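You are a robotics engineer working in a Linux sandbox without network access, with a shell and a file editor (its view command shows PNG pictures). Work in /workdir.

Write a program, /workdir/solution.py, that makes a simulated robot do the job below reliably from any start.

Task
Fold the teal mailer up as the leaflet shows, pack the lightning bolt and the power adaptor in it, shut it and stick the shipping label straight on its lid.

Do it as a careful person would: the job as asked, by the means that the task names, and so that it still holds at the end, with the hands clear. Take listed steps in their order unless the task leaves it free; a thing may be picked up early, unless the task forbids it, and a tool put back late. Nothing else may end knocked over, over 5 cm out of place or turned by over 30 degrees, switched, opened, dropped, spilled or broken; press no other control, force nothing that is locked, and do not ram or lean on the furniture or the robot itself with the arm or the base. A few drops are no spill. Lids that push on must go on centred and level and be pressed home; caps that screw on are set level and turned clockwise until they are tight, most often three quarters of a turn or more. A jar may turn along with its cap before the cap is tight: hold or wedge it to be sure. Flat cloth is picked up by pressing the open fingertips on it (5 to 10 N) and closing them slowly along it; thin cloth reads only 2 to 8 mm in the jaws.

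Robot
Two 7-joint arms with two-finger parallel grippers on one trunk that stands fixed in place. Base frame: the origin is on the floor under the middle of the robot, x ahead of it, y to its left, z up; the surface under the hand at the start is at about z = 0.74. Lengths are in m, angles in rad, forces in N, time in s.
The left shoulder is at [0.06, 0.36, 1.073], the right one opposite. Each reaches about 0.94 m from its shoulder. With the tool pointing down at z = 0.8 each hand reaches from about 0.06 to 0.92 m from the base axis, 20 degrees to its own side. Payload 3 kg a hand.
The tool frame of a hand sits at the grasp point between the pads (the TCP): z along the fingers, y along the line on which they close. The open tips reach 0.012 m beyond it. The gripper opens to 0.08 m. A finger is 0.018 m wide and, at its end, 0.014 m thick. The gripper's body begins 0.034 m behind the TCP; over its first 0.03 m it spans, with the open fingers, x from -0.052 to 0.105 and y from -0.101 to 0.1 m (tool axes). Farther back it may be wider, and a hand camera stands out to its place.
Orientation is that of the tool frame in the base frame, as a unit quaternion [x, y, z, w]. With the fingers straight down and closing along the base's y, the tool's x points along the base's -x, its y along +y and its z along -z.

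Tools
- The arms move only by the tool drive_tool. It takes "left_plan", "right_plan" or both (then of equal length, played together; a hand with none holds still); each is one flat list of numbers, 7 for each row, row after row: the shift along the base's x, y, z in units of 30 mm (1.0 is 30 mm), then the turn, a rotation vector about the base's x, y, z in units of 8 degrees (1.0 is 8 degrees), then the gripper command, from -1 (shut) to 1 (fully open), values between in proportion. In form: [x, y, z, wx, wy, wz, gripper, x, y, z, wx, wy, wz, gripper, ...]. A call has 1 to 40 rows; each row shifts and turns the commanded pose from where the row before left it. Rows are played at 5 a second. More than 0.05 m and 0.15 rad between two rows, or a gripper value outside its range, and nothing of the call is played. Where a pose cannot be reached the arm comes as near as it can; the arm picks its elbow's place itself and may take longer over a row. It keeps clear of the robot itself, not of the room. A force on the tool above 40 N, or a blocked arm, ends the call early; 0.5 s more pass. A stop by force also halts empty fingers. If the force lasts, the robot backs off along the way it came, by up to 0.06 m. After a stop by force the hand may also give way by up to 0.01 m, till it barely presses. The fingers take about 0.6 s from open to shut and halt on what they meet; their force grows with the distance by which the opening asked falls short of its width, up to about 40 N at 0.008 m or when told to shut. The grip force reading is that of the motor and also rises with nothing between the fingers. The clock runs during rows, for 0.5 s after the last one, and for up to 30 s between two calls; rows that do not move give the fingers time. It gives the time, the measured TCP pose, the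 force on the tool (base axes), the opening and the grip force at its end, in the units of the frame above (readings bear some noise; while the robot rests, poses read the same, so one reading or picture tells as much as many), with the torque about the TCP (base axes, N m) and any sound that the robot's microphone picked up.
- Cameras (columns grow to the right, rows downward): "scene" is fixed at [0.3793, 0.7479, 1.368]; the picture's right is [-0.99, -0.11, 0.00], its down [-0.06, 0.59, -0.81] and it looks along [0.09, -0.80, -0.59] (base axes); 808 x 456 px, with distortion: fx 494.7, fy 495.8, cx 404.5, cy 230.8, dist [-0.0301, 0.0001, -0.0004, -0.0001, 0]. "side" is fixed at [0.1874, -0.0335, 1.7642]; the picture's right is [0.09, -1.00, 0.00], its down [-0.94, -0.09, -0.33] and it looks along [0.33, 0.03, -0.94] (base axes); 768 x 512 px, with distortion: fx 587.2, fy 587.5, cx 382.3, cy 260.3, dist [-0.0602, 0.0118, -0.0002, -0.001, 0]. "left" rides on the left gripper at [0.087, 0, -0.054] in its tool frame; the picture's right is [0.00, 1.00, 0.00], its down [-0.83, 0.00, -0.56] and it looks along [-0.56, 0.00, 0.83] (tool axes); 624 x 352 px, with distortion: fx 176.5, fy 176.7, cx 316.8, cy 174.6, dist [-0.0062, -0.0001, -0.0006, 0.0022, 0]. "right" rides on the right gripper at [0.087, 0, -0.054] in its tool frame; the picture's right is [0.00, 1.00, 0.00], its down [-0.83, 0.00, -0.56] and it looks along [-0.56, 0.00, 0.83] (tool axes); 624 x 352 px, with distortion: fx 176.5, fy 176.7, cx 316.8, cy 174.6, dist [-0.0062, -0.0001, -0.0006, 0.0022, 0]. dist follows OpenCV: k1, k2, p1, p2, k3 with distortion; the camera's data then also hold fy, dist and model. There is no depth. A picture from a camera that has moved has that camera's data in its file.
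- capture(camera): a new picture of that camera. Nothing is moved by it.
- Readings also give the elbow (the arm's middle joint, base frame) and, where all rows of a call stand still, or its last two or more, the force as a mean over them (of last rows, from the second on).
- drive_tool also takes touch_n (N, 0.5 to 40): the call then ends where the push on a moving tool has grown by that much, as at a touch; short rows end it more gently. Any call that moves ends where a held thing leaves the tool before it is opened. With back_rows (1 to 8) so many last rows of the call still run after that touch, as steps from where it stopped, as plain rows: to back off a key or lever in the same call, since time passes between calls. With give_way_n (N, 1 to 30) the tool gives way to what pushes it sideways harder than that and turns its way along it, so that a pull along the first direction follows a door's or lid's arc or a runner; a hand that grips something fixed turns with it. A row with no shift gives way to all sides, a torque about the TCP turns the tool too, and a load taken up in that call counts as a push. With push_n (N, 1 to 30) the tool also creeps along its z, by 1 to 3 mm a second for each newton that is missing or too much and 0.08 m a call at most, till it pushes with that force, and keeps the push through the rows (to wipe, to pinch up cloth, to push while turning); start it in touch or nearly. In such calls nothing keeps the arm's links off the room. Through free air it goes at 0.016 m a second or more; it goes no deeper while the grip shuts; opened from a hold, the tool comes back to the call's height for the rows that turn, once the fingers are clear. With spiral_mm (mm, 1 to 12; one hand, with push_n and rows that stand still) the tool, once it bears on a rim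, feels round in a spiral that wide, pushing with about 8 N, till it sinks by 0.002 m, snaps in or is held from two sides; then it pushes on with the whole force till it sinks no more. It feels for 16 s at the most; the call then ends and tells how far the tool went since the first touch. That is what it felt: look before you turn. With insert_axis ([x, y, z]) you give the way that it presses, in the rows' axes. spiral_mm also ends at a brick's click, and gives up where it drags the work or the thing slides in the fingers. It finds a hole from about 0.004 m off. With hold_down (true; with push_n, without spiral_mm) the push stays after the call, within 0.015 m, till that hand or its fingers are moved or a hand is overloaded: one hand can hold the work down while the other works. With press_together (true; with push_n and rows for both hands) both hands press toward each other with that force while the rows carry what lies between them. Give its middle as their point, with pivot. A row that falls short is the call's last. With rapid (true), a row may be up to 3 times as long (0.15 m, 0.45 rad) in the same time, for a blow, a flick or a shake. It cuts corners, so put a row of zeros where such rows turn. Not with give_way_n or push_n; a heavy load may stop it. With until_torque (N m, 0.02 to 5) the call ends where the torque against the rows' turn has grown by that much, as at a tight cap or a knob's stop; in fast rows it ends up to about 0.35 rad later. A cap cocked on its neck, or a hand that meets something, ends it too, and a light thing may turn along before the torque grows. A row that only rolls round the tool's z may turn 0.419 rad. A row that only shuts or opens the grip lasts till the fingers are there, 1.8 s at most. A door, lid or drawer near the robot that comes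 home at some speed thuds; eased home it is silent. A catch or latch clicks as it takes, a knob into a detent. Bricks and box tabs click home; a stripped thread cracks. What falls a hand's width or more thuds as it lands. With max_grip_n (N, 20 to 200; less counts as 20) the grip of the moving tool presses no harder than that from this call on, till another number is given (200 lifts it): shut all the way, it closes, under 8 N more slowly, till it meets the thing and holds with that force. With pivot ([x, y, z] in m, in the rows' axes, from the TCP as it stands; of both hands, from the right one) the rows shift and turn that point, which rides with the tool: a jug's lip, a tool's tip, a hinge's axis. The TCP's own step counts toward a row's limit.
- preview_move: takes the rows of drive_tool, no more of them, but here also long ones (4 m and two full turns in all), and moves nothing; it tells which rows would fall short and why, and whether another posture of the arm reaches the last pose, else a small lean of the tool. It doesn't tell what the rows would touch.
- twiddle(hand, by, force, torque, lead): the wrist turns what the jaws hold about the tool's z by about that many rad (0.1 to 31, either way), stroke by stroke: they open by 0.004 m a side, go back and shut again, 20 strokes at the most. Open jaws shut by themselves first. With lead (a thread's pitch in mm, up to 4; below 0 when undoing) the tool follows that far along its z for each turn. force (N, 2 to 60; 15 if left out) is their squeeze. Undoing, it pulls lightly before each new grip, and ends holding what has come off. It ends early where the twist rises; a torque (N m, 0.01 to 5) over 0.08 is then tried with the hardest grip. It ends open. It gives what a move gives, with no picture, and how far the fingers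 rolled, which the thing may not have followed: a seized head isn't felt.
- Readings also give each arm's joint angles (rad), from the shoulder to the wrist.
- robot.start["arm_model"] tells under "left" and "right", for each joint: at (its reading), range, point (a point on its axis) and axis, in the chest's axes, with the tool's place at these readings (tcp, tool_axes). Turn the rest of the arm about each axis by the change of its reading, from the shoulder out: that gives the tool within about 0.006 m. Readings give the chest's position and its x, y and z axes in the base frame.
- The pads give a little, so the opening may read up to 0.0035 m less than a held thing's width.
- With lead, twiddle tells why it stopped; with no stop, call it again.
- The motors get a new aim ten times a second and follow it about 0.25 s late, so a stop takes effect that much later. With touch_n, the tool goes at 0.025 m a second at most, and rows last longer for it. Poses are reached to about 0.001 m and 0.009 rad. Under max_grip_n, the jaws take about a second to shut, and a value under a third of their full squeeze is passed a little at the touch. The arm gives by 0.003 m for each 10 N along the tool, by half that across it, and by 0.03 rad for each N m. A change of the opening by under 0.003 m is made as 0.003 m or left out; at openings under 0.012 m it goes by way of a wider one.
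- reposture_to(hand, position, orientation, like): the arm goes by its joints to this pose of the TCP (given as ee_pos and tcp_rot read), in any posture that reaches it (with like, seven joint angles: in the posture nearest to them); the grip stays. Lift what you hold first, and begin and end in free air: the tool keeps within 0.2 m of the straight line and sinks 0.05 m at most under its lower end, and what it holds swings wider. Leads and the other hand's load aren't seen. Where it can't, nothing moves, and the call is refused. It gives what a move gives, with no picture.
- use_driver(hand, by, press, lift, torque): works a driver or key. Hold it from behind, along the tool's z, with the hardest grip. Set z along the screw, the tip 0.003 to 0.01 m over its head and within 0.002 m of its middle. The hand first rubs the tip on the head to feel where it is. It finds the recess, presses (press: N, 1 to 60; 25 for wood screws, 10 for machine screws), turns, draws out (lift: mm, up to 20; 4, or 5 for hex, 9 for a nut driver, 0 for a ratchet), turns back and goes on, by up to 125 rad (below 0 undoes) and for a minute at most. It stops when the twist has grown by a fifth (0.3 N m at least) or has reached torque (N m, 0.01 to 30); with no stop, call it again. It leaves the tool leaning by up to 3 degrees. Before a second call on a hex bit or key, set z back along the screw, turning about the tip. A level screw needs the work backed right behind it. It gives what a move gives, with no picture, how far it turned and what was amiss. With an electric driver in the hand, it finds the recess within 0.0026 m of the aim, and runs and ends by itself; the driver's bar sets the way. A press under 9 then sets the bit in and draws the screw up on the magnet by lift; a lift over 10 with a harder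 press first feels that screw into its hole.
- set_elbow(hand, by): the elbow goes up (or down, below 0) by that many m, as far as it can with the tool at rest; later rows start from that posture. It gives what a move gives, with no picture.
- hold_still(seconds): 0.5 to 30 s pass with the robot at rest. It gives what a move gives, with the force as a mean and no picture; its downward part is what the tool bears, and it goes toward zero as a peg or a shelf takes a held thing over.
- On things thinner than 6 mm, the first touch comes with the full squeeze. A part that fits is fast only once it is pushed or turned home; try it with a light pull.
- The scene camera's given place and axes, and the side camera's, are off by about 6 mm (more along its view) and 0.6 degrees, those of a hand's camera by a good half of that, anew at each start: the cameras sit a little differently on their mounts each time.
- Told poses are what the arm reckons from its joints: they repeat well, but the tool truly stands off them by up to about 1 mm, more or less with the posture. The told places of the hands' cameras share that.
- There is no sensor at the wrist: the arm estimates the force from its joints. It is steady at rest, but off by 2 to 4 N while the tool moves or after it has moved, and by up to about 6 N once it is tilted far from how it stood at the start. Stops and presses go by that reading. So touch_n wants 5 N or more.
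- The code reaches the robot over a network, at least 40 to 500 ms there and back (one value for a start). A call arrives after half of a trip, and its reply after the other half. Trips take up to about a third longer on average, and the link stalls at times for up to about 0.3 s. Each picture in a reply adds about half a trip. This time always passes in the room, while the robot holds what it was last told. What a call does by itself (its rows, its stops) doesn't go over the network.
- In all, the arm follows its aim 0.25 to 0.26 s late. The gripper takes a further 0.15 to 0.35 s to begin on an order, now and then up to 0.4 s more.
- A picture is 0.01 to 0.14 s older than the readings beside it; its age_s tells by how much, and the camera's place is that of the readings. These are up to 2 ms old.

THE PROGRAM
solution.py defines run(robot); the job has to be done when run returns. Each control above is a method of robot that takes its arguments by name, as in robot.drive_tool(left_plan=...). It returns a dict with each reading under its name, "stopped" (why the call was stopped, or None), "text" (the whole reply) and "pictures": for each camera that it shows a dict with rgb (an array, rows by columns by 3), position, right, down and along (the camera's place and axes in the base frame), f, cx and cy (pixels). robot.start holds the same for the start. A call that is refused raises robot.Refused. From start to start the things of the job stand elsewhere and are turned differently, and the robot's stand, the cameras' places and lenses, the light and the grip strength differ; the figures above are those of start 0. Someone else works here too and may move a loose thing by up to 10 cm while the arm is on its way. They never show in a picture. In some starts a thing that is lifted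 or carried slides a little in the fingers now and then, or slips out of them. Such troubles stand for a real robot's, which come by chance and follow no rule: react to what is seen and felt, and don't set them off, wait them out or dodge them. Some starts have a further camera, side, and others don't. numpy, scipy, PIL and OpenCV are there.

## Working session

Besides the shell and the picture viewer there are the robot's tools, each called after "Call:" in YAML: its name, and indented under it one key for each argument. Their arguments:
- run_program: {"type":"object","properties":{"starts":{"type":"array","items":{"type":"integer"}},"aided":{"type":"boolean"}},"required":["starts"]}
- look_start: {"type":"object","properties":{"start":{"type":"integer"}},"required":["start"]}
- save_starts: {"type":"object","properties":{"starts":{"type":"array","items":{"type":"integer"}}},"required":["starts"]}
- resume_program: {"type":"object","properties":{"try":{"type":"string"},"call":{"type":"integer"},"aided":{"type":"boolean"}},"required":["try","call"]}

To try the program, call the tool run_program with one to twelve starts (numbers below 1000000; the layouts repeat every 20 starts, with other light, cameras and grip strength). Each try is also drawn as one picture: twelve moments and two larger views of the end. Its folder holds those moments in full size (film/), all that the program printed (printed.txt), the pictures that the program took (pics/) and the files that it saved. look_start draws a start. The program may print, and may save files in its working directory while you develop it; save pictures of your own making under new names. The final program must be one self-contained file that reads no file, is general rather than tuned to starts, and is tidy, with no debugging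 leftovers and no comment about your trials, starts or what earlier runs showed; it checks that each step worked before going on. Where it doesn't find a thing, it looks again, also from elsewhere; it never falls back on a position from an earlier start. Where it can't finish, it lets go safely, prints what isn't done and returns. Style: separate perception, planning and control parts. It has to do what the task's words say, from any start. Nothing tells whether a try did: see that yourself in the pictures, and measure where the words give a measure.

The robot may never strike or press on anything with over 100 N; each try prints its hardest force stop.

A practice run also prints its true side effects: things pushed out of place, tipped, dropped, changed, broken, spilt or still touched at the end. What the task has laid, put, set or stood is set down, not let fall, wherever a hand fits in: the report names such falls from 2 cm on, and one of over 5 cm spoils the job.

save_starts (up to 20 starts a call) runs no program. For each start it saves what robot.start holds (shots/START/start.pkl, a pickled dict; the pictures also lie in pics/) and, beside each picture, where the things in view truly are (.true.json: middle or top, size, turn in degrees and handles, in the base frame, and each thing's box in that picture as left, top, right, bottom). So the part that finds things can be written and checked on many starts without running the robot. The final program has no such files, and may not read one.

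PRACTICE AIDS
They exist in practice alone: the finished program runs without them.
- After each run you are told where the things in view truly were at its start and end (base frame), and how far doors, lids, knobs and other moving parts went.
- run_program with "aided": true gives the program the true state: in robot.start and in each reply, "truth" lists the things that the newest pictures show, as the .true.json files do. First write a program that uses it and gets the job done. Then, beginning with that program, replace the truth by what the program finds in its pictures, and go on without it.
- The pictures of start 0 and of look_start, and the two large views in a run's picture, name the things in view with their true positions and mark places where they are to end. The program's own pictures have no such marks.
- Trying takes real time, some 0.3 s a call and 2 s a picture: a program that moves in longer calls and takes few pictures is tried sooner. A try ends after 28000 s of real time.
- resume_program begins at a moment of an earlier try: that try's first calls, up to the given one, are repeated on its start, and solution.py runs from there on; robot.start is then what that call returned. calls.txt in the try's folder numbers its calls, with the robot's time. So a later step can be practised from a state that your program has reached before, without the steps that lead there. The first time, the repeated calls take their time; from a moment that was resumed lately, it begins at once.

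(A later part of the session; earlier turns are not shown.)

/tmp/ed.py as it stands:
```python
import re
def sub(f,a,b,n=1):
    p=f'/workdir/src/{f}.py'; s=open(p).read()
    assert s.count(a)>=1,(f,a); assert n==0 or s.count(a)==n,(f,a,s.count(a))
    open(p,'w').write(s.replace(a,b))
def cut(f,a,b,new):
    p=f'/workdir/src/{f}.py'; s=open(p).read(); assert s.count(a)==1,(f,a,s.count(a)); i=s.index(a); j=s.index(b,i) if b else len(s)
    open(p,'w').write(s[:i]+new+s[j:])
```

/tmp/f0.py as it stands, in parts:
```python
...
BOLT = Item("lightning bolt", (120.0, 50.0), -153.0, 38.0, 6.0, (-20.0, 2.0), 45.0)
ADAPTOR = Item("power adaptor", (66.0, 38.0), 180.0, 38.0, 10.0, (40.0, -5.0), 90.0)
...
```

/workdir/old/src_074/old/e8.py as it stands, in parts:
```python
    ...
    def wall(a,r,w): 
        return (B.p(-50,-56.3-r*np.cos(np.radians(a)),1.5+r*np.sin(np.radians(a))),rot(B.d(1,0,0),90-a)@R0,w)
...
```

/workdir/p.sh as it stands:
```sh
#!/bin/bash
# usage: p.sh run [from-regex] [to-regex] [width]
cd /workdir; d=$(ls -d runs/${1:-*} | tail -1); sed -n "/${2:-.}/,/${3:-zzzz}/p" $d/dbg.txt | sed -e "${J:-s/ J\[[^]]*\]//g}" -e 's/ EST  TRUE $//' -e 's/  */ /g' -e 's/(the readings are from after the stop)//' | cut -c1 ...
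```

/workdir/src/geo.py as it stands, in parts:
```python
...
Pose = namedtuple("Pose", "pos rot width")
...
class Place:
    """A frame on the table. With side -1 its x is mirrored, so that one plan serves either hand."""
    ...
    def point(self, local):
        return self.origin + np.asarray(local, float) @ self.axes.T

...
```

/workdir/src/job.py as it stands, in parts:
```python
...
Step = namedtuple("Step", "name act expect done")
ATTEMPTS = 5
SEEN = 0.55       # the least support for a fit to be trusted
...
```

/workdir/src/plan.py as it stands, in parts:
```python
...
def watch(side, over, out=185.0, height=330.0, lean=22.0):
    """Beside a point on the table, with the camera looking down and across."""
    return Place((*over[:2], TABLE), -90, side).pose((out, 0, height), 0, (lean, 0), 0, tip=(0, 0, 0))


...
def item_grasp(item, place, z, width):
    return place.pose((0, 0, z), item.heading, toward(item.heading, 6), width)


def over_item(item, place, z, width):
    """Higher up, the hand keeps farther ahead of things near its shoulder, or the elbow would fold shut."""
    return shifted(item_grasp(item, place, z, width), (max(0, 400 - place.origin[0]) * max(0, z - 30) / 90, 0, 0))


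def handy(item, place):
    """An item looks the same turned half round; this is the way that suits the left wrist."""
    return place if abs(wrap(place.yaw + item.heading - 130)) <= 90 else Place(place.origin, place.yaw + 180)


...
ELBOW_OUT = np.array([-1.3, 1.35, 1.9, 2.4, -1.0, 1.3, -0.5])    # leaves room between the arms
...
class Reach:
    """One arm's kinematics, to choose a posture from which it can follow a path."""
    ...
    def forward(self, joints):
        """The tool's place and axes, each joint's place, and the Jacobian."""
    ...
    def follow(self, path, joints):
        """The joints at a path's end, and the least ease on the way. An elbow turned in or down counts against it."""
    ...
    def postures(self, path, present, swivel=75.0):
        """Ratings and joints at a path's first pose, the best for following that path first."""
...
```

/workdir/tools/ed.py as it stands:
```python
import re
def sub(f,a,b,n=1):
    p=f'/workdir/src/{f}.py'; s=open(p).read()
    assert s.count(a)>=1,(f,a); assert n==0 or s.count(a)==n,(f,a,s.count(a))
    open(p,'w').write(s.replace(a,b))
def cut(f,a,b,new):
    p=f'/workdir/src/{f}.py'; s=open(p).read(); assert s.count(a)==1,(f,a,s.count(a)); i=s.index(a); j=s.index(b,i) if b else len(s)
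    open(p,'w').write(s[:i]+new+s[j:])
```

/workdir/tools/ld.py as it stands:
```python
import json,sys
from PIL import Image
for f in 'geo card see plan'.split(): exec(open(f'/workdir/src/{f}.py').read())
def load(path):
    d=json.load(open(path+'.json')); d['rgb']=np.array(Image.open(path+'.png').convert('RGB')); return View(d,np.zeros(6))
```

```bash
cd /workdir; for s in 210 102; do J='s/zz//' ./p.sh "097_start$s" 'making room' zzz 215 | sed 's/ r\[[^J]*J\[[^]]*\]//' | grep -v ' in: \| top: \|look:\|over:\|confirm'; done
```

```text
22 #16 ==== making room 0:
30 #20 find power adaptor 0: sup 0.91 at(511,251,-112) err(1.2,-2.1,1.3)
30 #20 power adaptor to [660. 280. 740.] -90.0:
39 #25 hover 110: sup 0.79 at(511,251,-113) err(1.4,-2.4,-0.1)
42 #28 hover 40: sup 0.56 at(512,250,-113) err(1.6,-2.9,0.4)
47 #30 gripped: l[-250.9 181. 21.9] w37.6 F[ 0.8 -0.2 1.2] J[-1.1 1.1 1.1 2.3 -1.4 0.9 -0.9] box[-0. -2. 1.] -91/0 
53 #34 low: l[-284.4 328.2 22.6] w37.6 F[ 1.5 -1. -0.1] J[-0.9 1.2 1.1 1.9 -1.2 0.9 -0.8] box[-0. -2. 1.] -91/0 
60 #40 ==== raising the front wall 0:
94 #58 rest: sup 0.77 at(326,4,-91) err(1.1,-1.3,0.2) EST f=19 TRUE f=19
122 #68 end: l[-184.9 -3.1 330.7] w0.0 F[ 1.3 -1.2 1. ] J[-1.8 1.3 2.3 2.8 -0.7 1.2 -0.5] box[-1. -2. 1.] -91/0 f=62
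20 #15 ==== making room 0:
29 #19 find lightning bolt 0: sup 0.71 at(502,277,-73) err(-0.6,1.5,-1.4)
29 #19 lightning bolt to [660. 320. 740.] -90.0:
40 #24 hover 110: sup 0.76 at(503,276,-72) err(0.1,0.0,0.1)
43 #27 hover 40: sup 0.57 at(503,277,-71) err(-0.1,1.0,0.7)
48 #29 gripped: l[137.3 402.1 17.7] w40.0 F[ 0.2 -1.3 1.8] J[-1.3 1.3 1.2 2.4 -1.7 1.1 0.3] box[ 1. -1. 1.] 17/0 
56 #33 low: l[300.8 397.5 17.9] w40.0 F[ 0.2 -1.2 1.6] J[-1.1 1.4 1.2 1.9 -1.5 1.1 -0.3] box[ 1. -1. 1.] 17/0 
62 #39 find power adaptor 0: sup 0.66 at(321,275,-128) err(0.6,-0.8,0.7)
62 #39 power adaptor to [680. 220. 740.] 0.0:
73 #44 hover 110: sup 0.97 at(319,277,-129) err(-1.0,1.0,0.2)
79 #47 hover 40: sup 0.69 at(318,276,-129) err(-1.7,0.4,-0.0)
85 #49 gripped: l[-37.7 454.8 22.1] w37.4 F[ 0.8 -0.9 2.2] J[-1.9 -0.3 2.5 2.9 1.5 0.3 -3.1] box[ 1. -1. 1.] 17/0 
95 #53 low: l[288.8 295.9 23.4] w37.4 F[ 0.6 -2.7 2. ] J[-2.2 -0.9 2.4 1.9 1. 0.6 -0.4] box[ 1. -1. 1.] 17/0 
106 #60 ==== sliding the sheet clear 0:
131 #68 slid: box[16. 35. 1.] 18/0 
136 #73 ==== sliding the sheet clear 1:
152 #80 slid: box[ 6. 12. 1.] 18/0 
157 #85 ==== raising the front wall 0:
183 #101 rest: sup 0.80 at(492,-95,18) err(-0.2,0.6,0.1) EST f=21 TRUE f=21
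202 #109 end: l[ 57.4 178.4 330.2] w0.0 F[-0.9 -1.3 0.9] J[-1.1 1.2 1.9 2.3 -1. 1.2 -0.4] box[ 0. -1. 2.] 18/0 f=63
```

```bash
cd /workdir; cat > tools/near.py <<'EOF'
exec(open('tools/ld.py').read())
import pickle,glob
np.set_printoptions(precision=2,suppress=True,linewidth=200)
st=pickle.load(open('runs/097_start210/log.pkl','rb'))[0][2]
R=Reach(st,'left'); print(R.low,R.high)
home=Place((475,10,740),-90)
for item,xy,yaw in((BOLT,(310,346),-87),(ADAPTOR,(320,276),-129),(BOLT,(300,360),0),(BOLT,(300,300),45)):
    place=handy(item,Place((*xy,740),yaw)); goal=Place(home.point((*item.spot,0)),home.yaw+item.turn)
    path=[watch(-1,home.origin), over_item(item,place,160,70), item_grasp(item,place,30,70), over_item(item,goal,130,0), item_grasp(item,goal,6,0)]
    print(item.name,xy,yaw)
    for rating,j in R.postures(path,ELBOW_OUT)[:3]:
        out=f'  {rating:.2f} {j}'
        for p in (over_item(item,place,160,70),over_item(item,place,110,70),over_item(item,place,40,70),item_grasp(item,place,30,70),item_grasp(item,place,6,70),over_item(item,place,130,70)):
            j,e=R.follow([R.forward(j)[0:2] and Pose(*R.forward(j)[:2],0),p],j); out+=f' {j[3]:.2f}/{e:.2f}'
        print(out,j)
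EOF
python3 tools/near.py; awk '{printf "%s:%s:%s ", $1,$2,substr($4,1,3)}' runs/086_start210/calls.txt | tr ' ' '\n' | sed -n 235,300p | tr '\n' ' '
```

```text
[-2.86 -1.73 -2.86  0.1  -2.86 -0.58 -3.65] [2.86 1.73 2.86 3.04 2.86 3.12 2.08]
lightning bolt (310, 346) -87
  0.13 [ 1.58 -1.   -1.17  2.46 -0.66  1.05 -0.72] 2.74/0.40 2.88/0.28 2.96/0.14 2.96/0.14 2.90/0.16 2.85/0.15 [ 1.14 -0.59 -1.37  2.85 -0.95  0.61 -0.41]
  0.11 [-1.39  1.38  1.95  2.42 -0.98  1.32 -0.5 ] 2.70/0.51 2.85/0.37 2.99/0.11 3.01/0.08 2.96/0.08 2.79/0.18 [-1.89  1.28  1.61  2.79 -1.42  1.21 -0.16]
  0.09 [-1.59  0.95  1.98  2.47 -0.61  1.02 -0.76] 2.75/0.37 2.89/0.26 2.96/0.10 2.94/0.10 2.89/0.14 2.86/0.11 [-2.04  0.53  1.81  2.86 -0.87  0.56 -0.47]
power adaptor (320, 276) -129
  0.22 [-1.39  1.38  1.95  2.42 -0.98  1.32 -0.5 ] 2.61/0.54 2.75/0.46 2.89/0.30 2.91/0.28 2.87/0.28 2.70/0.34 [-1.6   1.43  1.6   2.7  -1.38  1.41 -1.17]
  0.18 [-1.59  0.95  1.98  2.47 -0.61  1.02 -0.76] 2.65/0.49 2.78/0.40 2.89/0.28 2.89/0.27 2.85/0.27 2.74/0.29 [-1.64  0.83  1.64  2.74 -1.04  0.9  -1.34]
  0.17 [ 1.88 -1.66 -1.14  2.4  -1.16  1.57 -0.38] 2.60/0.47 2.75/0.43 2.90/0.26 2.92/0.23 2.89/0.23 2.69/0.27 [ 1.56 -1.73 -1.53  2.69 -1.51  1.69 -1.14]
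lightning bolt (300, 360) 0
  0.09 [-1.39  1.38  1.95  2.42 -0.98  1.32 -0.5 ] 2.72/0.44 2.88/0.30 3.02/0.07 3.03/0.07 2.98/0.07 2.83/0.16 [-1.94  0.81  1.71  2.83 -1.29  0.87  1.35]
  -0.08 [ 1.88 -1.66 -1.14  2.4  -1.16  1.57 -0.38] 2.70/0.47 2.87/0.32 3.04/-0.03 3.04/-0.05 3.03/0.06 2.81/0.07 [ 1.27 -1.37 -1.51  2.81 -1.55  1.39  1.43]
  -0.10 [ 0.64 -0.37 -0.36  2.5   0.3   0.91 -1.45] 2.83/0.33 3.01/0.07 3.04/-0.07 3.04/-0.07 2.90/-0.01 3.04/-0.07 [-0.71 -0.05  0.61  3.04 -0.44  0.02  0.81]
lightning bolt (300, 300) 45
  0.14 [ 1.58 -1.   -1.17  2.46 -0.66  1.05 -0.72] 2.65/0.49 2.82/0.37 2.96/0.17 2.97/0.15 2.92/0.15 2.76/0.25 [ 1.4  -0.83 -1.49  2.76 -1.07  0.87 -1.04]
  0.14 [-1.59  0.95  1.98  2.47 -0.61  1.02 -0.76] 2.66/0.46 2.82/0.35 2.96/0.17 2.97/0.15 2.91/0.15 2.77/0.22 [-1.76  0.74  1.67  2.77 -0.99  0.79 -1.09]
  0.13 [-1.39  1.38  1.95  2.42 -0.98  1.32 -0.5 ] 2.62/0.54 2.79/0.43 2.97/0.15 2.99/0.11 2.95/0.11 2.73/0.20 [-1.7   1.4   1.6   2.73 -1.39  1.36 -0.88]
235:533.0:dri 236:534.9:dri 237:538.1:rep 238:539.4:hol 239:539.6:cap 240:540.0:cap 241:544.1:dri 242:545.4:hol 243:545.7:cap 244:546.1:cap 245:550.5:dri 246:552.1:dri 247:554.7:dri 248:557.0:dri 249:558.2:hol 250:558.5:cap 251:561.0:dri 252:562.5:dri 253:564.3:dri 254:565.6:dri 255:568.2:rep 256:569.4:hol 257:569.7:cap 258:570.1:cap 259:574.1:dri 260:575.4:hol 261:575.6:cap 262:576.0:cap 263:580.5:dri 264:581.9:dri 265:588.5:rep 266:590.4:dri 267:592.0:dri 268:593.3:hol 269:593.5:cap 270:597.7:dri 271:599.0:hol 272:599.2:cap 273:601.0:dri 274:603.0:dri 275:605.3:dri 276:607.2:dri 277:608.5:hol 278:608.7:cap 279:611.9:dri 280:613.2:hol 281:613.4:cap 282:614.6:dri 283:616.2:dri 284:617.7:dri 285:619.1:dri 286:620.6:dri 287:622.1:dri 288:623.3:hol 289:623.6:cap 290:626.0:dri 291:627.5:dri 292:632.1:rep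 293:633.4:hol 294:633.6:cap 295:634.0:cap 296:638.1:dri 297:639.4:hol 298:639.6:cap 299:640.0:cap 300:642.8:dri 
```

```bash
cd /workdir; sed -i 's/^ATTEMPTS = 5/ATTEMPTS = 7/' src/job.py; cat final.sh; ./final.sh; grep -n 'dbg\|ABORT\|BIAS' solution.py; awk 'length>135' solution.py | cut -c1-170; python3 -m pyflakes solution.py 2>&1 | head; sed -n '/def tuck_in/,/# ---- labelling/p' solution.py
```

```text
#!/bin/bash
cd /workdir; cat src/{geo,card,see,plan,ctl,job,main}.py | grep -v '^ *dbg(' | cat -s > /tmp/f0.py
python3 - <<'P'
import re
s=''.join(open(f'/workdir/src/{n}.py').read() for n in 'geo card see plan ctl job main'.split())
s=''.join(l for l in s.splitlines(True) if not l.strip().startswith('dbg('))
s=re.sub(r'\n{4,}','\n\n\n',s)
open('/workdir/solution.py','w').write(s.strip('\n')+'\n')
P
python3 -m py_compile solution.py && echo built final; grep -c dbg solution.py; wc -l solution.py
built final
0
1857 solution.py
python3.13: No module named pyflakes
    def tuck_in(self, box):
        """Folds the lid and its tuck flap between the jaws, until the end of the flap is behind the front wall."""
        arms, hand, least = self.arms, HAND[box.side], (self.lid_angle(), self.crease("tuck"))
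        ready = corner_grasp(box, 0, least, 10)
        arms.go(hand, shifted(ready, box.axes @ (190, 20, 90)), shifted(ready, box.axes @ (0, 20, 50)))
        self.confirm()
        arms.go(hand, 15.0, ready, corner_grasp(box, 0, least))
        arms.go(hand, *[corner_grasp(box, stage, least) for stage in np.arange(0.25, 8.1, 0.25)], loose=True)
        keys = (161, -9, 62), (163, -6, 68), (166, -3, 74), (170, 0, 79), (182, 6, 79)
        arms.go(hand, *[lid_push(box, *key) for key in keys], step=1, turn=1, loose=True)
        arms.go(hand, shifted(arms.told[hand], 25 * UP), box.pose((0, -35, TOP_Z + 25), 0))

    def shut_lid(self):
        arms, box = self.arms, self.box.mirrored(self.near_side())
        hand = HAND[box.side]
        self.stand_back()
        arms.go(HAND[-box.side], watch(-box.side, box.origin, 305))
        if self.lid_angle() < 150:
            self.tuck_in(box)
        else:
            arms.go(hand, box.pose((0, -35, TOP_Z + 70), 0))
        arms.go(hand, box.pose((0, -35, TOP_Z + 4), 0), step=4)
        arms.press(hand, 10, 10)
        arms.let_up(hand, 30)

    # ---- labelling
```

```bash
cd /workdir; python3 - <<'EOF'
exec(open('tools/ed.py').read())
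sub('job','''        """Folds the lid and its tuck flap between the jaws, until the end of the flap is behind the front wall."""''','''        """Folds the lid and its tuck flap between the jaws, until the end of the flap is behind the front wall.

        Then the jaws widen as the hind finger pushes the lid down, or its end would wedge between them."""''')
EOF
./final.sh; cp solution.py old/final_098.py
```

```text
built final
0
1859 solution.py
```

Call:
run_program:
  starts: [313,315,314,310,302,309,312,318,305,300]

```text
start 313: the program ran to its end; ended at 1005 s after 478 calls; force stops 0; side effects: none; picture: runs/098_start313/film.png
truly, at the start (base frame, m): teal mailer middle [0.335, -0.046, 0.741], turned -76.0 degrees; lightning bolt middle [0.588, 0.245, 0.748], turned 178.0 degrees; teal mailer inside top [0.339, -0.045, 0.743], turned -76.0 degrees; power adaptor middle [0.417, 0.265, 0.751], turned 141.0 degrees; shipping label middle [0.457, -0.395, 0.815], turned -69.0 degrees; label feeder middle [0.492, -0.381, 0.777], turned -69.0 degrees; teal mailer right back ear middle [0.446, -0.138, 0.741], turned to 0.0 degrees (shut 90.0, open 0.0); teal mailer right lid wing middle [0.529, -0.108, 0.741], turned to 0.0 degrees (shut 90.0, open 0.0); teal mailer right inner wall middle [0.38, -0.235, 0.741], turned to 0.0 degrees (shut 90.0, open 0.0); teal mailer right wall top middle [0.372, -0.202, 0.741], turned to 0.0 degrees (shut 90.0, open 0.0); teal mailer right outer wall middle [0.364, -0.168, 0.741], turned to -0.0 degrees (shut 90.0, open 0.0); teal mailer left lid wing middle [0.48, 0.097, 0.741], turned to 0.0 degrees (shut 90.0, open 0.0); pink neon reel middle [0.775, 0.33, 0.758], turned 12.0 degrees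; teal mailer tuck flap middle [0.585, 0.014, 0.741], turned to -0.0 degrees (shut 90.0, open 0.0); teal mailer lid middle [0.505, -0.005, 0.741], turned to -0.0 degrees (shut 90.0, open 0.0); teal mailer back wall middle [0.421, -0.026, 0.741], turned to -0.0 degrees (shut 90.0, open 0.0)
truly, at the end (base frame, m): teal mailer middle [0.471, 0.007, 0.741], turned -90.0 degrees; lightning bolt middle [0.469, 0.033, 0.751], turned 133.0 degrees; teal mailer inside top [0.475, 0.007, 0.743], turned -90.0 degrees; power adaptor middle [0.464, -0.03, 0.754], turned 178.0 degrees; shipping label middle [0.48, -0.018, 0.804], turned -90.0 degrees; teal mailer left wall top middle [0.471, 0.098, 0.805], turned to 87.8 degrees (shut 90.0, open 0.0); teal mailer right wall top middle [0.47, -0.083, 0.804], turned to 90.6 degrees (shut 90.0, open 0.0); teal mailer left lid wing middle [0.472, 0.089, 0.779], turned to 91.3 degrees (shut 90.0, open 0.0); teal mailer left outer wall middle [0.471, 0.101, 0.773], turned to 89.6 degrees (shut 90.0, open 0.0); teal mailer right lid wing middle [0.471, -0.073, 0.779], turned to 92.9 degrees (shut 90.0, open 0.0); teal mailer left inner wall middle [0.471, 0.094, 0.774], turned to 91.6 degrees (shut 90.0, open 0.0); teal mailer right outer wall middle [0.47, -0.086, 0.773], turned to 89.6 degrees (shut 90.0, open 0.0); teal mailer right inner wall middle [0.47, -0.079, 0.773], turned to 88.7 degrees (shut 90.0, open 0.0); teal mailer left back ear middle [0.502, 0.097, 0.771], turned to 89.5 degrees (shut 90.0, open 0.0); teal mailer left front ear middle [0.439, 0.098, 0.772], turned to 89.5 degrees (shut 90.0, open 0.0); teal mailer right back ear middle [0.501, -0.083, 0.771], turned to 89.5 degrees (shut 90.0, open 0.0)
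truly, parts that move: teal mailer right back ear turns from 90 (shut) to 0 (open) degrees: 0 at the start, -15 to 149.4 on the way, 89.5 at the end; teal mailer right lid wing turns from 90 (shut) to 0 (open) degrees: 0 at the start, -0.9 to 160.2 on the way, 92.9 at the end; teal mailer right inner wall turns from 90 (shut) to 0 (open) degrees: 0 at the start, -0.1 to 99.6 on the way, 88.7 at the end; teal mailer right wall top turns from 90 (shut) to 0 (open) degrees: 0 at the start, -0.3 to 96.6 on the way, 90.6 at the end; teal mailer right outer wall turns from 90 (shut) to 0 (open) degrees: -0 at the start, -2.4 to 90.4 on the way, 89.6 at the end; teal mailer left lid wing turns from 90 (shut) to 0 (open) degrees: 0 at the start, -39.4 to 161 on the way, 91.3 at the end; teal mailer tuck flap turns from 90 (shut) to 0 (open) degrees: -0 at the start, -0.2 to 122.2 on the way, 88.1 at the end; teal mailer lid turns from 90 (shut) to 0 (open) degrees: -0 at the start, -0 to 91.5 on the way, 91.5 at the end
The mailer is folded, packed, shut and labelled.

start 315: the program ran to its end; ended at 933 s after 479 calls; force stops 1, the hardest at 40 N; side effects: none; picture: runs/098_start315/film.png
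truly, at the start (base frame, m): teal mailer middle [0.54, 0.118, 0.741], turned -104.0 degrees; lightning bolt middle [0.76, 0.286, 0.748], turned 38.0 degrees; teal mailer inside top [0.544, 0.117, 0.743], turned -104.0 degrees; power adaptor middle [0.825, 0.162, 0.751], turned 57.0 degrees; shipping label middle [0.676, -0.284, 0.815], turned -84.0 degrees; teal mailer left front ear middle [0.485, 0.251, 0.741], turned to -0.0 degrees (shut 90.0, open 0.0); teal mailer left outer wall middle [0.571, 0.24, 0.741], turned to -0.0 degrees (shut 90.0, open 0.0); teal mailer left wall top middle [0.58, 0.273, 0.741], turned to 0.0 degrees (shut 90.0, open 0.0); teal mailer front wall middle [0.455, 0.14, 0.741], turned to 0.0 degrees (shut 90.0, open 0.0); teal mailer left inner wall middle [0.588, 0.306, 0.741], turned to 0.0 degrees (shut 90.0, open 0.0); teal mailer right inner wall middle [0.492, -0.07, 0.741], turned to 0.0 degrees (shut 90.0, open 0.0); teal mailer right wall top middle [0.501, -0.036, 0.741], turned to 0.0 degrees (shut 90.0, open 0.0); teal mailer left back ear middle [0.653, 0.208, 0.741], turned to 0.0 degrees (shut 90.0, open 0.0); teal mailer right outer wall middle [0.509, -0.003, 0.741], turned to -0.0 degrees (shut 90.0, open 0.0); teal mailer back wall middle [0.626, 0.097, 0.741], turned to -0.0 degrees (shut 90.0, open 0.0); teal mailer right back ear middle [0.596, -0.014, 0.741], turned to 0.0 degrees (shut 90.0, open 0.0)
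truly, at the end (base frame, m): teal mailer middle [0.472, 0.003, 0.741], turned -94.0 degrees; lightning bolt middle [0.472, 0.026, 0.751], turned 130.0 degrees; power adaptor middle [0.463, -0.034, 0.754], turned 176.0 degrees; shipping label middle [0.471, -0.022, 0.806], turned -94.0 degrees; teal mailer left wall top middle [0.478, 0.093, 0.805], turned to 87.1 degrees (shut 90.0, open 0.0); teal mailer right wall top middle [0.466, -0.087, 0.805], turned to 89.2 degrees (shut 90.0, open 0.0); teal mailer left lid wing middle [0.478, 0.084, 0.781], turned to 93.3 degrees (shut 90.0, open 0.0); teal mailer right lid wing middle [0.468, -0.077, 0.781], turned to 94.6 degrees (shut 90.0, open 0.0); teal mailer right outer wall middle [0.466, -0.09, 0.773], turned to 89.6 degrees (shut 90.0, open 0.0); teal mailer left outer wall middle [0.478, 0.096, 0.773], turned to 89.6 degrees (shut 90.0, open 0.0); teal mailer left inner wall middle [0.478, 0.089, 0.774], turned to 92.3 degrees (shut 90.0, open 0.0); teal mailer right inner wall middle [0.466, -0.083, 0.774], turned to 90.1 degrees (shut 90.0, open 0.0); teal mailer left front ear middle [0.446, 0.095, 0.772], turned to 89.5 degrees (shut 90.0, open 0.0); teal mailer left back ear middle [0.509, 0.091, 0.771], turned to 89.5 degrees (shut 90.0, open 0.0); teal mailer lid middle [0.473, 0.003, 0.804], turned to 89.7 degrees (shut 90.0, open 0.0); teal mailer tuck flap middle [0.418, 0.007, 0.776], turned to 89.8 degrees (shut 90.0, open 0.0)
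truly, parts that move: teal mailer left front ear turns from 90 (shut) to 0 (open) degrees: -0 at the start, -17 to 148.1 on the way, 89.5 at the end; teal mailer left outer wall turns from 90 (shut) to 0 (open) degrees: -0 at the start, -0.1 to 90.5 on the way, 89.6 at the end; teal mailer left wall top turns from 90 (shut) to 0 (open) degrees: 0 at the start, -0.3 to 88.8 on the way, 87.1 at the end; teal mailer front wall turns from 90 (shut) to 0 (open) degrees: 0 at the start, 0 to 144.2 on the way, 89.4 at the end; teal mailer left inner wall turns from 90 (shut) to 0 (open) degrees: 0 at the start, 0 to 121.4 on the way, 92.3 at the end; teal mailer right inner wall turns from 90 (shut) to 0 (open) degrees: 0 at the start, -0.3 to 110.5 on the way, 90.1 at the end; teal mailer right wall top turns from 90 (shut) to 0 (open) degrees: 0 at the start, -0.5 to 92.1 on the way, 89.2 at the end; teal mailer left back ear turns from 90 (shut) to 0 (open) degrees: 0 at the start, -13.1 to 154.4 on the way, 89.5 at the end
The mailer is folded, packed, shut and labelled.

start 314: the program ran to its end; ended at 969 s after 516 calls; force stops 0; side effects: none; picture: runs/098_start314/film.png
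truly, at the start (base frame, m): teal mailer middle [0.344, -0.038, 0.741], turned -87.0 degrees; lightning bolt middle [0.399, 0.246, 0.748], turned 169.0 degrees; teal mailer inside top [0.348, -0.038, 0.743], turned -87.0 degrees; power adaptor middle [0.559, 0.179, 0.751], turned -84.0 degrees; shipping label middle [0.541, -0.337, 0.815], turned -114.0 degrees; teal mailer right lid wing middle [0.524, -0.135, 0.741], turned to 0.0 degrees (shut 90.0, open 0.0); teal mailer right back ear middle [0.436, -0.149, 0.741], turned to 0.0 degrees (shut 90.0, open 0.0); label feeder middle [0.576, -0.353, 0.777], turned -114.0 degrees; teal mailer lid middle [0.518, -0.029, 0.741], turned to -0.0 degrees (shut 90.0, open 0.0); teal mailer back wall middle [0.432, -0.034, 0.741], turned to -0.0 degrees (shut 90.0, open 0.0); teal mailer right wall top middle [0.352, -0.198, 0.741], turned to 0.0 degrees (shut 90.0, open 0.0); teal mailer right outer wall middle [0.35, -0.163, 0.741], turned to -0.0 degrees (shut 90.0, open 0.0); teal mailer left lid wing middle [0.513, 0.076, 0.741], turned to 0.0 degrees (shut 90.0, open 0.0); teal mailer tuck flap middle [0.601, -0.025, 0.741], turned to -0.0 degrees (shut 90.0, open 0.0); teal mailer right inner wall middle [0.354, -0.232, 0.741], turned to 0.0 degrees (shut 90.0, open 0.0); teal mailer left back ear middle [0.425, 0.081, 0.741], turned to 0.0 degrees (shut 90.0, open 0.0)
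truly, at the end (base frame, m): teal mailer middle [0.465, 0.006, 0.741], turned -91.0 degrees; lightning bolt middle [0.463, 0.029, 0.751], turned 134.0 degrees; teal mailer inside top [0.469, 0.006, 0.743], turned -91.0 degrees; power adaptor middle [0.457, -0.031, 0.754], turned -3.0 degrees; shipping label middle [0.462, -0.019, 0.806], turned -91.0 degrees; teal mailer left wall top middle [0.466, 0.096, 0.805], turned to 87.1 degrees (shut 90.0, open 0.0); teal mailer right wall top middle [0.464, -0.084, 0.804], turned to 90.9 degrees (shut 90.0, open 0.0); teal mailer left lid wing middle [0.466, 0.086, 0.781], turned to 94.7 degrees (shut 90.0, open 0.0); teal mailer right lid wing middle [0.465, -0.074, 0.781], turned to 94.2 degrees (shut 90.0, open 0.0); teal mailer left outer wall middle [0.466, 0.1, 0.773], turned to 89.6 degrees (shut 90.0, open 0.0); teal mailer right outer wall middle [0.464, -0.087, 0.773], turned to 89.6 degrees (shut 90.0, open 0.0); teal mailer left inner wall middle [0.466, 0.092, 0.774], turned to 92.2 degrees (shut 90.0, open 0.0); teal mailer right inner wall middle [0.464, -0.08, 0.773], turned to 88.5 degrees (shut 90.0, open 0.0); teal mailer left front ear middle [0.434, 0.097, 0.772], turned to 89.5 degrees (shut 90.0, open 0.0); teal mailer right front ear middle [0.432, -0.084, 0.772], turned to 89.5 degrees (shut 90.0, open 0.0); teal mailer left back ear middle [0.497, 0.096, 0.771], turned to 89.5 degrees (shut 90.0, open 0.0)
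truly, parts that move: teal mailer right lid wing turns from 90 (shut) to 0 (open) degrees: 0 at the start, -0.9 to 163.4 on the way, 94.2 at the end; teal mailer right back ear turns from 90 (shut) to 0 (open) degrees: 0 at the start, -17.1 to 147.6 on the way, 89.5 at the end; teal mailer lid turns from 90 (shut) to 0 (open) degrees: -0 at the start, -0.3 to 90 on the way, 89.9 at the end; teal mailer back wall turns from 90 (shut) to 0 (open) degrees: -0 at the start, -0.2 to 144.1 on the way, 90.4 at the end; teal mailer right wall top turns from 90 (shut) to 0 (open) degrees: 0 at the start, -0.6 to 96.5 on the way, 90.9 at the end; teal mailer right outer wall turns from 90 (shut) to 0 (open) degrees: -0 at the start, -2.8 to 90.4 on the way, 89.6 at the end; teal mailer left lid wing turns from 90 (shut) to 0 (open) degrees: 0 at the start, -41.4 to 164.4 on the way, 94.7 at the end; teal mailer tuck flap turns from 90 (shut) to 0 (open) degrees: -0 at the start, -1.3 to 122.7 on the way, 89.7 at the end
Trouble in making room: the power adaptor is not where it was
The mailer is folded, packed, shut and labelled.

start 310: the program ran to its end; ended at 943 s after 504 calls; force stops 0; side effects: none; picture: runs/098_start310/film.png
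truly, at the start (base frame, m): teal mailer middle [0.324, 0.005, 0.741], turned -91.0 degrees; lightning bolt middle [0.31, 0.346, 0.748], turned -87.0 degrees; teal mailer inside top [0.328, 0.005, 0.743], turned -91.0 degrees; power adaptor middle [0.51, 0.253, 0.751], turned -113.0 degrees; shipping label middle [0.478, -0.296, 0.815], turned -114.0 degrees; mailer leaflet middle [0.776, -0.063, 0.873], turned -89.0 degrees; label feeder middle [0.512, -0.311, 0.777], turned -114.0 degrees; teal mailer right lid wing middle [0.497, -0.103, 0.741], turned to 0.0 degrees (shut 90.0, open 0.0); teal mailer tuck flap middle [0.581, 0.0, 0.741], turned to -0.0 degrees (shut 90.0, open 0.0); teal mailer lid middle [0.498, 0.002, 0.741], turned to -0.0 degrees (shut 90.0, open 0.0); teal mailer right back ear middle [0.408, -0.111, 0.741], turned to 0.0 degrees (shut 90.0, open 0.0); teal mailer left lid wing middle [0.501, 0.107, 0.741], turned to 0.0 degrees (shut 90.0, open 0.0); teal mailer left back ear middle [0.413, 0.119, 0.741], turned to 0.0 degrees (shut 90.0, open 0.0); teal mailer left inner wall middle [0.328, 0.2, 0.741], turned to 0.0 degrees (shut 90.0, open 0.0); teal mailer left wall top middle [0.327, 0.165, 0.741], turned to 0.0 degrees (shut 90.0, open 0.0); teal mailer back wall middle [0.412, 0.004, 0.741], turned to -0.0 degrees (shut 90.0, open 0.0)
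truly, at the end (base frame, m): teal mailer middle [0.472, 0.012, 0.741], turned -92.0 degrees; lightning bolt middle [0.47, 0.037, 0.751], turned -48.0 degrees; teal mailer inside top [0.476, 0.012, 0.743], turned -92.0 degrees; power adaptor middle [0.465, -0.025, 0.754], turned -2.0 degrees; shipping label middle [0.475, -0.015, 0.804], turned -92.0 degrees; teal mailer left wall top middle [0.474, 0.102, 0.805], turned to 87.1 degrees (shut 90.0, open 0.0); teal mailer right wall top middle [0.469, -0.078, 0.805], turned to 89.1 degrees (shut 90.0, open 0.0); teal mailer left lid wing middle [0.475, 0.092, 0.779], turned to 94.0 degrees (shut 90.0, open 0.0); teal mailer right lid wing middle [0.471, -0.071, 0.779], turned to 89.1 degrees (shut 90.0, open 0.0); teal mailer left outer wall middle [0.474, 0.105, 0.773], turned to 89.6 degrees (shut 90.0, open 0.0); teal mailer right outer wall middle [0.469, -0.082, 0.773], turned to 89.6 degrees (shut 90.0, open 0.0); teal mailer left inner wall middle [0.474, 0.098, 0.774], turned to 92.3 degrees (shut 90.0, open 0.0); teal mailer right inner wall middle [0.469, -0.075, 0.774], turned to 90.3 degrees (shut 90.0, open 0.0); teal mailer left front ear middle [0.442, 0.103, 0.772], turned to 89.5 degrees (shut 90.0, open 0.0); teal mailer right back ear middle [0.5, -0.079, 0.771], turned to 89.5 degrees (shut 90.0, open 0.0); teal mailer left back ear middle [0.505, 0.101, 0.771], turned to 89.5 degrees (shut 90.0, open 0.0)
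truly, parts that move: teal mailer right lid wing turns from 90 (shut) to 0 (open) degrees: 0 at the start, -1 to 155.6 on the way, 89.1 at the end; teal mailer tuck flap turns from 90 (shut) to 0 (open) degrees: -0 at the start, -1 to 121.5 on the way, 88.1 at the end; teal mailer lid turns from 90 (shut) to 0 (open) degrees: -0 at the start, -0 to 91.5 on the way, 91.5 at the end; teal mailer right back ear turns from 90 (shut) to 0 (open) degrees: 0 at the start, -15.7 to 150.9 on the way, 89.5 at the end; teal mailer left lid wing turns from 90 (shut) to 0 (open) degrees: 0 at the start, -41.7 to 162.2 on the way, 94 at the end; teal mailer left back ear turns from 90 (shut) to 0 (open) degrees: 0 at the start, -15.7 to 154.8 on the way, 89.5 at the end; teal mailer left inner wall turns from 90 (shut) to 0 (open) degrees: 0 at the start, 0 to 118.6 on the way, 92.3 at the end; teal mailer left wall top turns from 90 (shut) to 0 (open) degrees: 0 at the start, -0.3 to 89.3 on the way, 87.1 at the end
Trouble in packing the lightning bolt: a hand fell short of its pose
The mailer is folded, packed, shut and labelled.

start 302: the program ran to its end; ended at 1008 s after 553 calls; force stops 0; side effects: none; picture: runs/098_start302/film.png
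truly, at the start (base frame, m): teal mailer middle [0.487, -0.149, 0.741], turned 17.0 degrees; lightning bolt middle [0.503, 0.276, 0.748], turned 108.0 degrees; teal mailer inside top [0.486, -0.145, 0.743], turned 17.0 degrees; power adaptor middle [0.32, 0.276, 0.751], turned -129.0 degrees; shipping label middle [0.508, -0.395, 0.815], turned -90.0 degrees; teal mailer front wall middle [0.513, -0.233, 0.741], turned to 0.0 degrees (shut 90.0, open 0.0); teal mailer left front ear middle [0.402, -0.266, 0.741], turned to -0.0 degrees (shut 90.0, open 0.0); label feeder middle [0.546, -0.395, 0.777], turned -90.0 degrees; teal mailer left outer wall middle [0.367, -0.186, 0.741], turned to -0.0 degrees (shut 90.0, open 0.0); teal mailer right front ear middle [0.622, -0.198, 0.741], turned to -0.0 degrees (shut 90.0, open 0.0); teal mailer left wall top middle [0.334, -0.196, 0.741], turned to 0.0 degrees (shut 90.0, open 0.0); teal mailer back wall middle [0.461, -0.065, 0.741], turned to -0.0 degrees (shut 90.0, open 0.0); teal mailer left inner wall middle [0.301, -0.206, 0.741], turned to 0.0 degrees (shut 90.0, open 0.0); teal mailer right outer wall middle [0.607, -0.113, 0.741], turned to -0.0 degrees (shut 90.0, open 0.0); teal mailer left back ear middle [0.352, -0.1, 0.741], turned to 0.0 degrees (shut 90.0, open 0.0); teal mailer right lid wing middle [0.537, 0.049, 0.741], turned to 0.0 degrees (shut 90.0, open 0.0)
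truly, at the end (base frame, m): teal mailer middle [0.466, 0.006, 0.741], turned -92.0 degrees; lightning bolt middle [0.468, 0.03, 0.751], turned 133.0 degrees; teal mailer inside top [0.47, 0.006, 0.743], turned -92.0 degrees; power adaptor middle [0.459, -0.031, 0.754], turned -3.0 degrees; shipping label middle [0.465, -0.019, 0.804], turned -91.0 degrees; teal mailer left wall top middle [0.469, 0.096, 0.805], turned to 86.5 degrees (shut 90.0, open 0.0); teal mailer right wall top middle [0.463, -0.084, 0.804], turned to 90.7 degrees (shut 90.0, open 0.0); teal mailer left lid wing middle [0.47, 0.087, 0.779], turned to 92.0 degrees (shut 90.0, open 0.0); teal mailer right lid wing middle [0.465, -0.074, 0.779], turned to 93.6 degrees (shut 90.0, open 0.0); teal mailer right outer wall middle [0.463, -0.087, 0.773], turned to 89.6 degrees (shut 90.0, open 0.0); teal mailer left outer wall middle [0.47, 0.1, 0.773], turned to 89.6 degrees (shut 90.0, open 0.0); teal mailer left inner wall middle [0.469, 0.093, 0.774], turned to 92.9 degrees (shut 90.0, open 0.0); teal mailer right inner wall middle [0.463, -0.08, 0.773], turned to 88.7 degrees (shut 90.0, open 0.0); teal mailer left front ear middle [0.438, 0.097, 0.772], turned to 89.5 degrees (shut 90.0, open 0.0); teal mailer right back ear middle [0.494, -0.085, 0.771], turned to 89.5 degrees (shut 90.0, open 0.0); teal mailer right front ear middle [0.432, -0.083, 0.772], turned to 89.5 degrees (shut 90.0, open 0.0)
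truly, parts that move: teal mailer front wall turns from 90 (shut) to 0 (open) degrees: 0 at the start, 0 to 142.6 on the way, 89.4 at the end; teal mailer left front ear turns from 90 (shut) to 0 (open) degrees: -0 at the start, -12.9 to 145.8 on the way, 89.5 at the end; teal mailer left outer wall turns from 90 (shut) to 0 (open) degrees: -0 at the start, -0 to 90.5 on the way, 89.6 at the end; teal mailer right front ear turns from 90 (shut) to 0 (open) degrees: -0 at the start, -12.9 to 145.1 on the way, 89.5 at the end; teal mailer left wall top turns from 90 (shut) to 0 (open) degrees: 0 at the start, -0.3 to 88.8 on the way, 86.5 at the end; teal mailer back wall turns from 90 (shut) to 0 (open) degrees: -0 at the start, -0.3 to 143.7 on the way, 90.9 at the end; teal mailer left inner wall turns from 90 (shut) to 0 (open) degrees: 0 at the start, 0 to 121.7 on the way, 92.9 at the end; teal mailer right outer wall turns from 90 (shut) to 0 (open) degrees: -0 at the start, -2.7 to 90.4 on the way, 89.6 at the end
Trouble in making room: stopped in row 3 (left hand): the held thing left the tool
Trouble in making room: the lightning bolt is not where it was
The mailer is folded, packed, shut and labelled.

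start 309: the program ran to its end; ended at 871 s after 470 calls; force stops 0; side effects: none; picture: runs/098_start309/film.png
truly, at the start (base frame, m): teal mailer middle [0.474, 0.077, 0.741], turned -106.0 degrees; lightning bolt middle [0.694, 0.335, 0.748], turned -28.0 degrees; teal mailer inside top [0.478, 0.076, 0.743], turned -106.0 degrees; power adaptor middle [0.455, 0.388, 0.751], turned 0.0 degrees; shipping label middle [0.652, -0.192, 0.815], turned -104.0 degrees; teal mailer right lid wing middle [0.613, -0.072, 0.741], turned to 0.0 degrees (shut 90.0, open 0.0); teal mailer right back ear middle [0.526, -0.057, 0.741], turned to 0.0 degrees (shut 90.0, open 0.0); label feeder middle [0.689, -0.201, 0.777], turned -104.0 degrees; teal mailer right wall top middle [0.43, -0.076, 0.741], turned to 0.0 degrees (shut 90.0, open 0.0); teal mailer right inner wall middle [0.421, -0.109, 0.741], turned to 0.0 degrees (shut 90.0, open 0.0); teal mailer right outer wall middle [0.44, -0.043, 0.741], turned to -0.0 degrees (shut 90.0, open 0.0); teal mailer lid middle [0.642, 0.03, 0.741], turned to -0.0 degrees (shut 90.0, open 0.0); teal mailer back wall middle [0.559, 0.053, 0.741], turned to -0.0 degrees (shut 90.0, open 0.0); teal mailer tuck flap middle [0.721, 0.007, 0.741], turned to -0.0 degrees (shut 90.0, open 0.0); teal mailer right front ear middle [0.359, -0.009, 0.741], turned to -0.0 degrees (shut 90.0, open 0.0); teal mailer left inner wall middle [0.527, 0.264, 0.741], turned to 0.0 degrees (shut 90.0, open 0.0)
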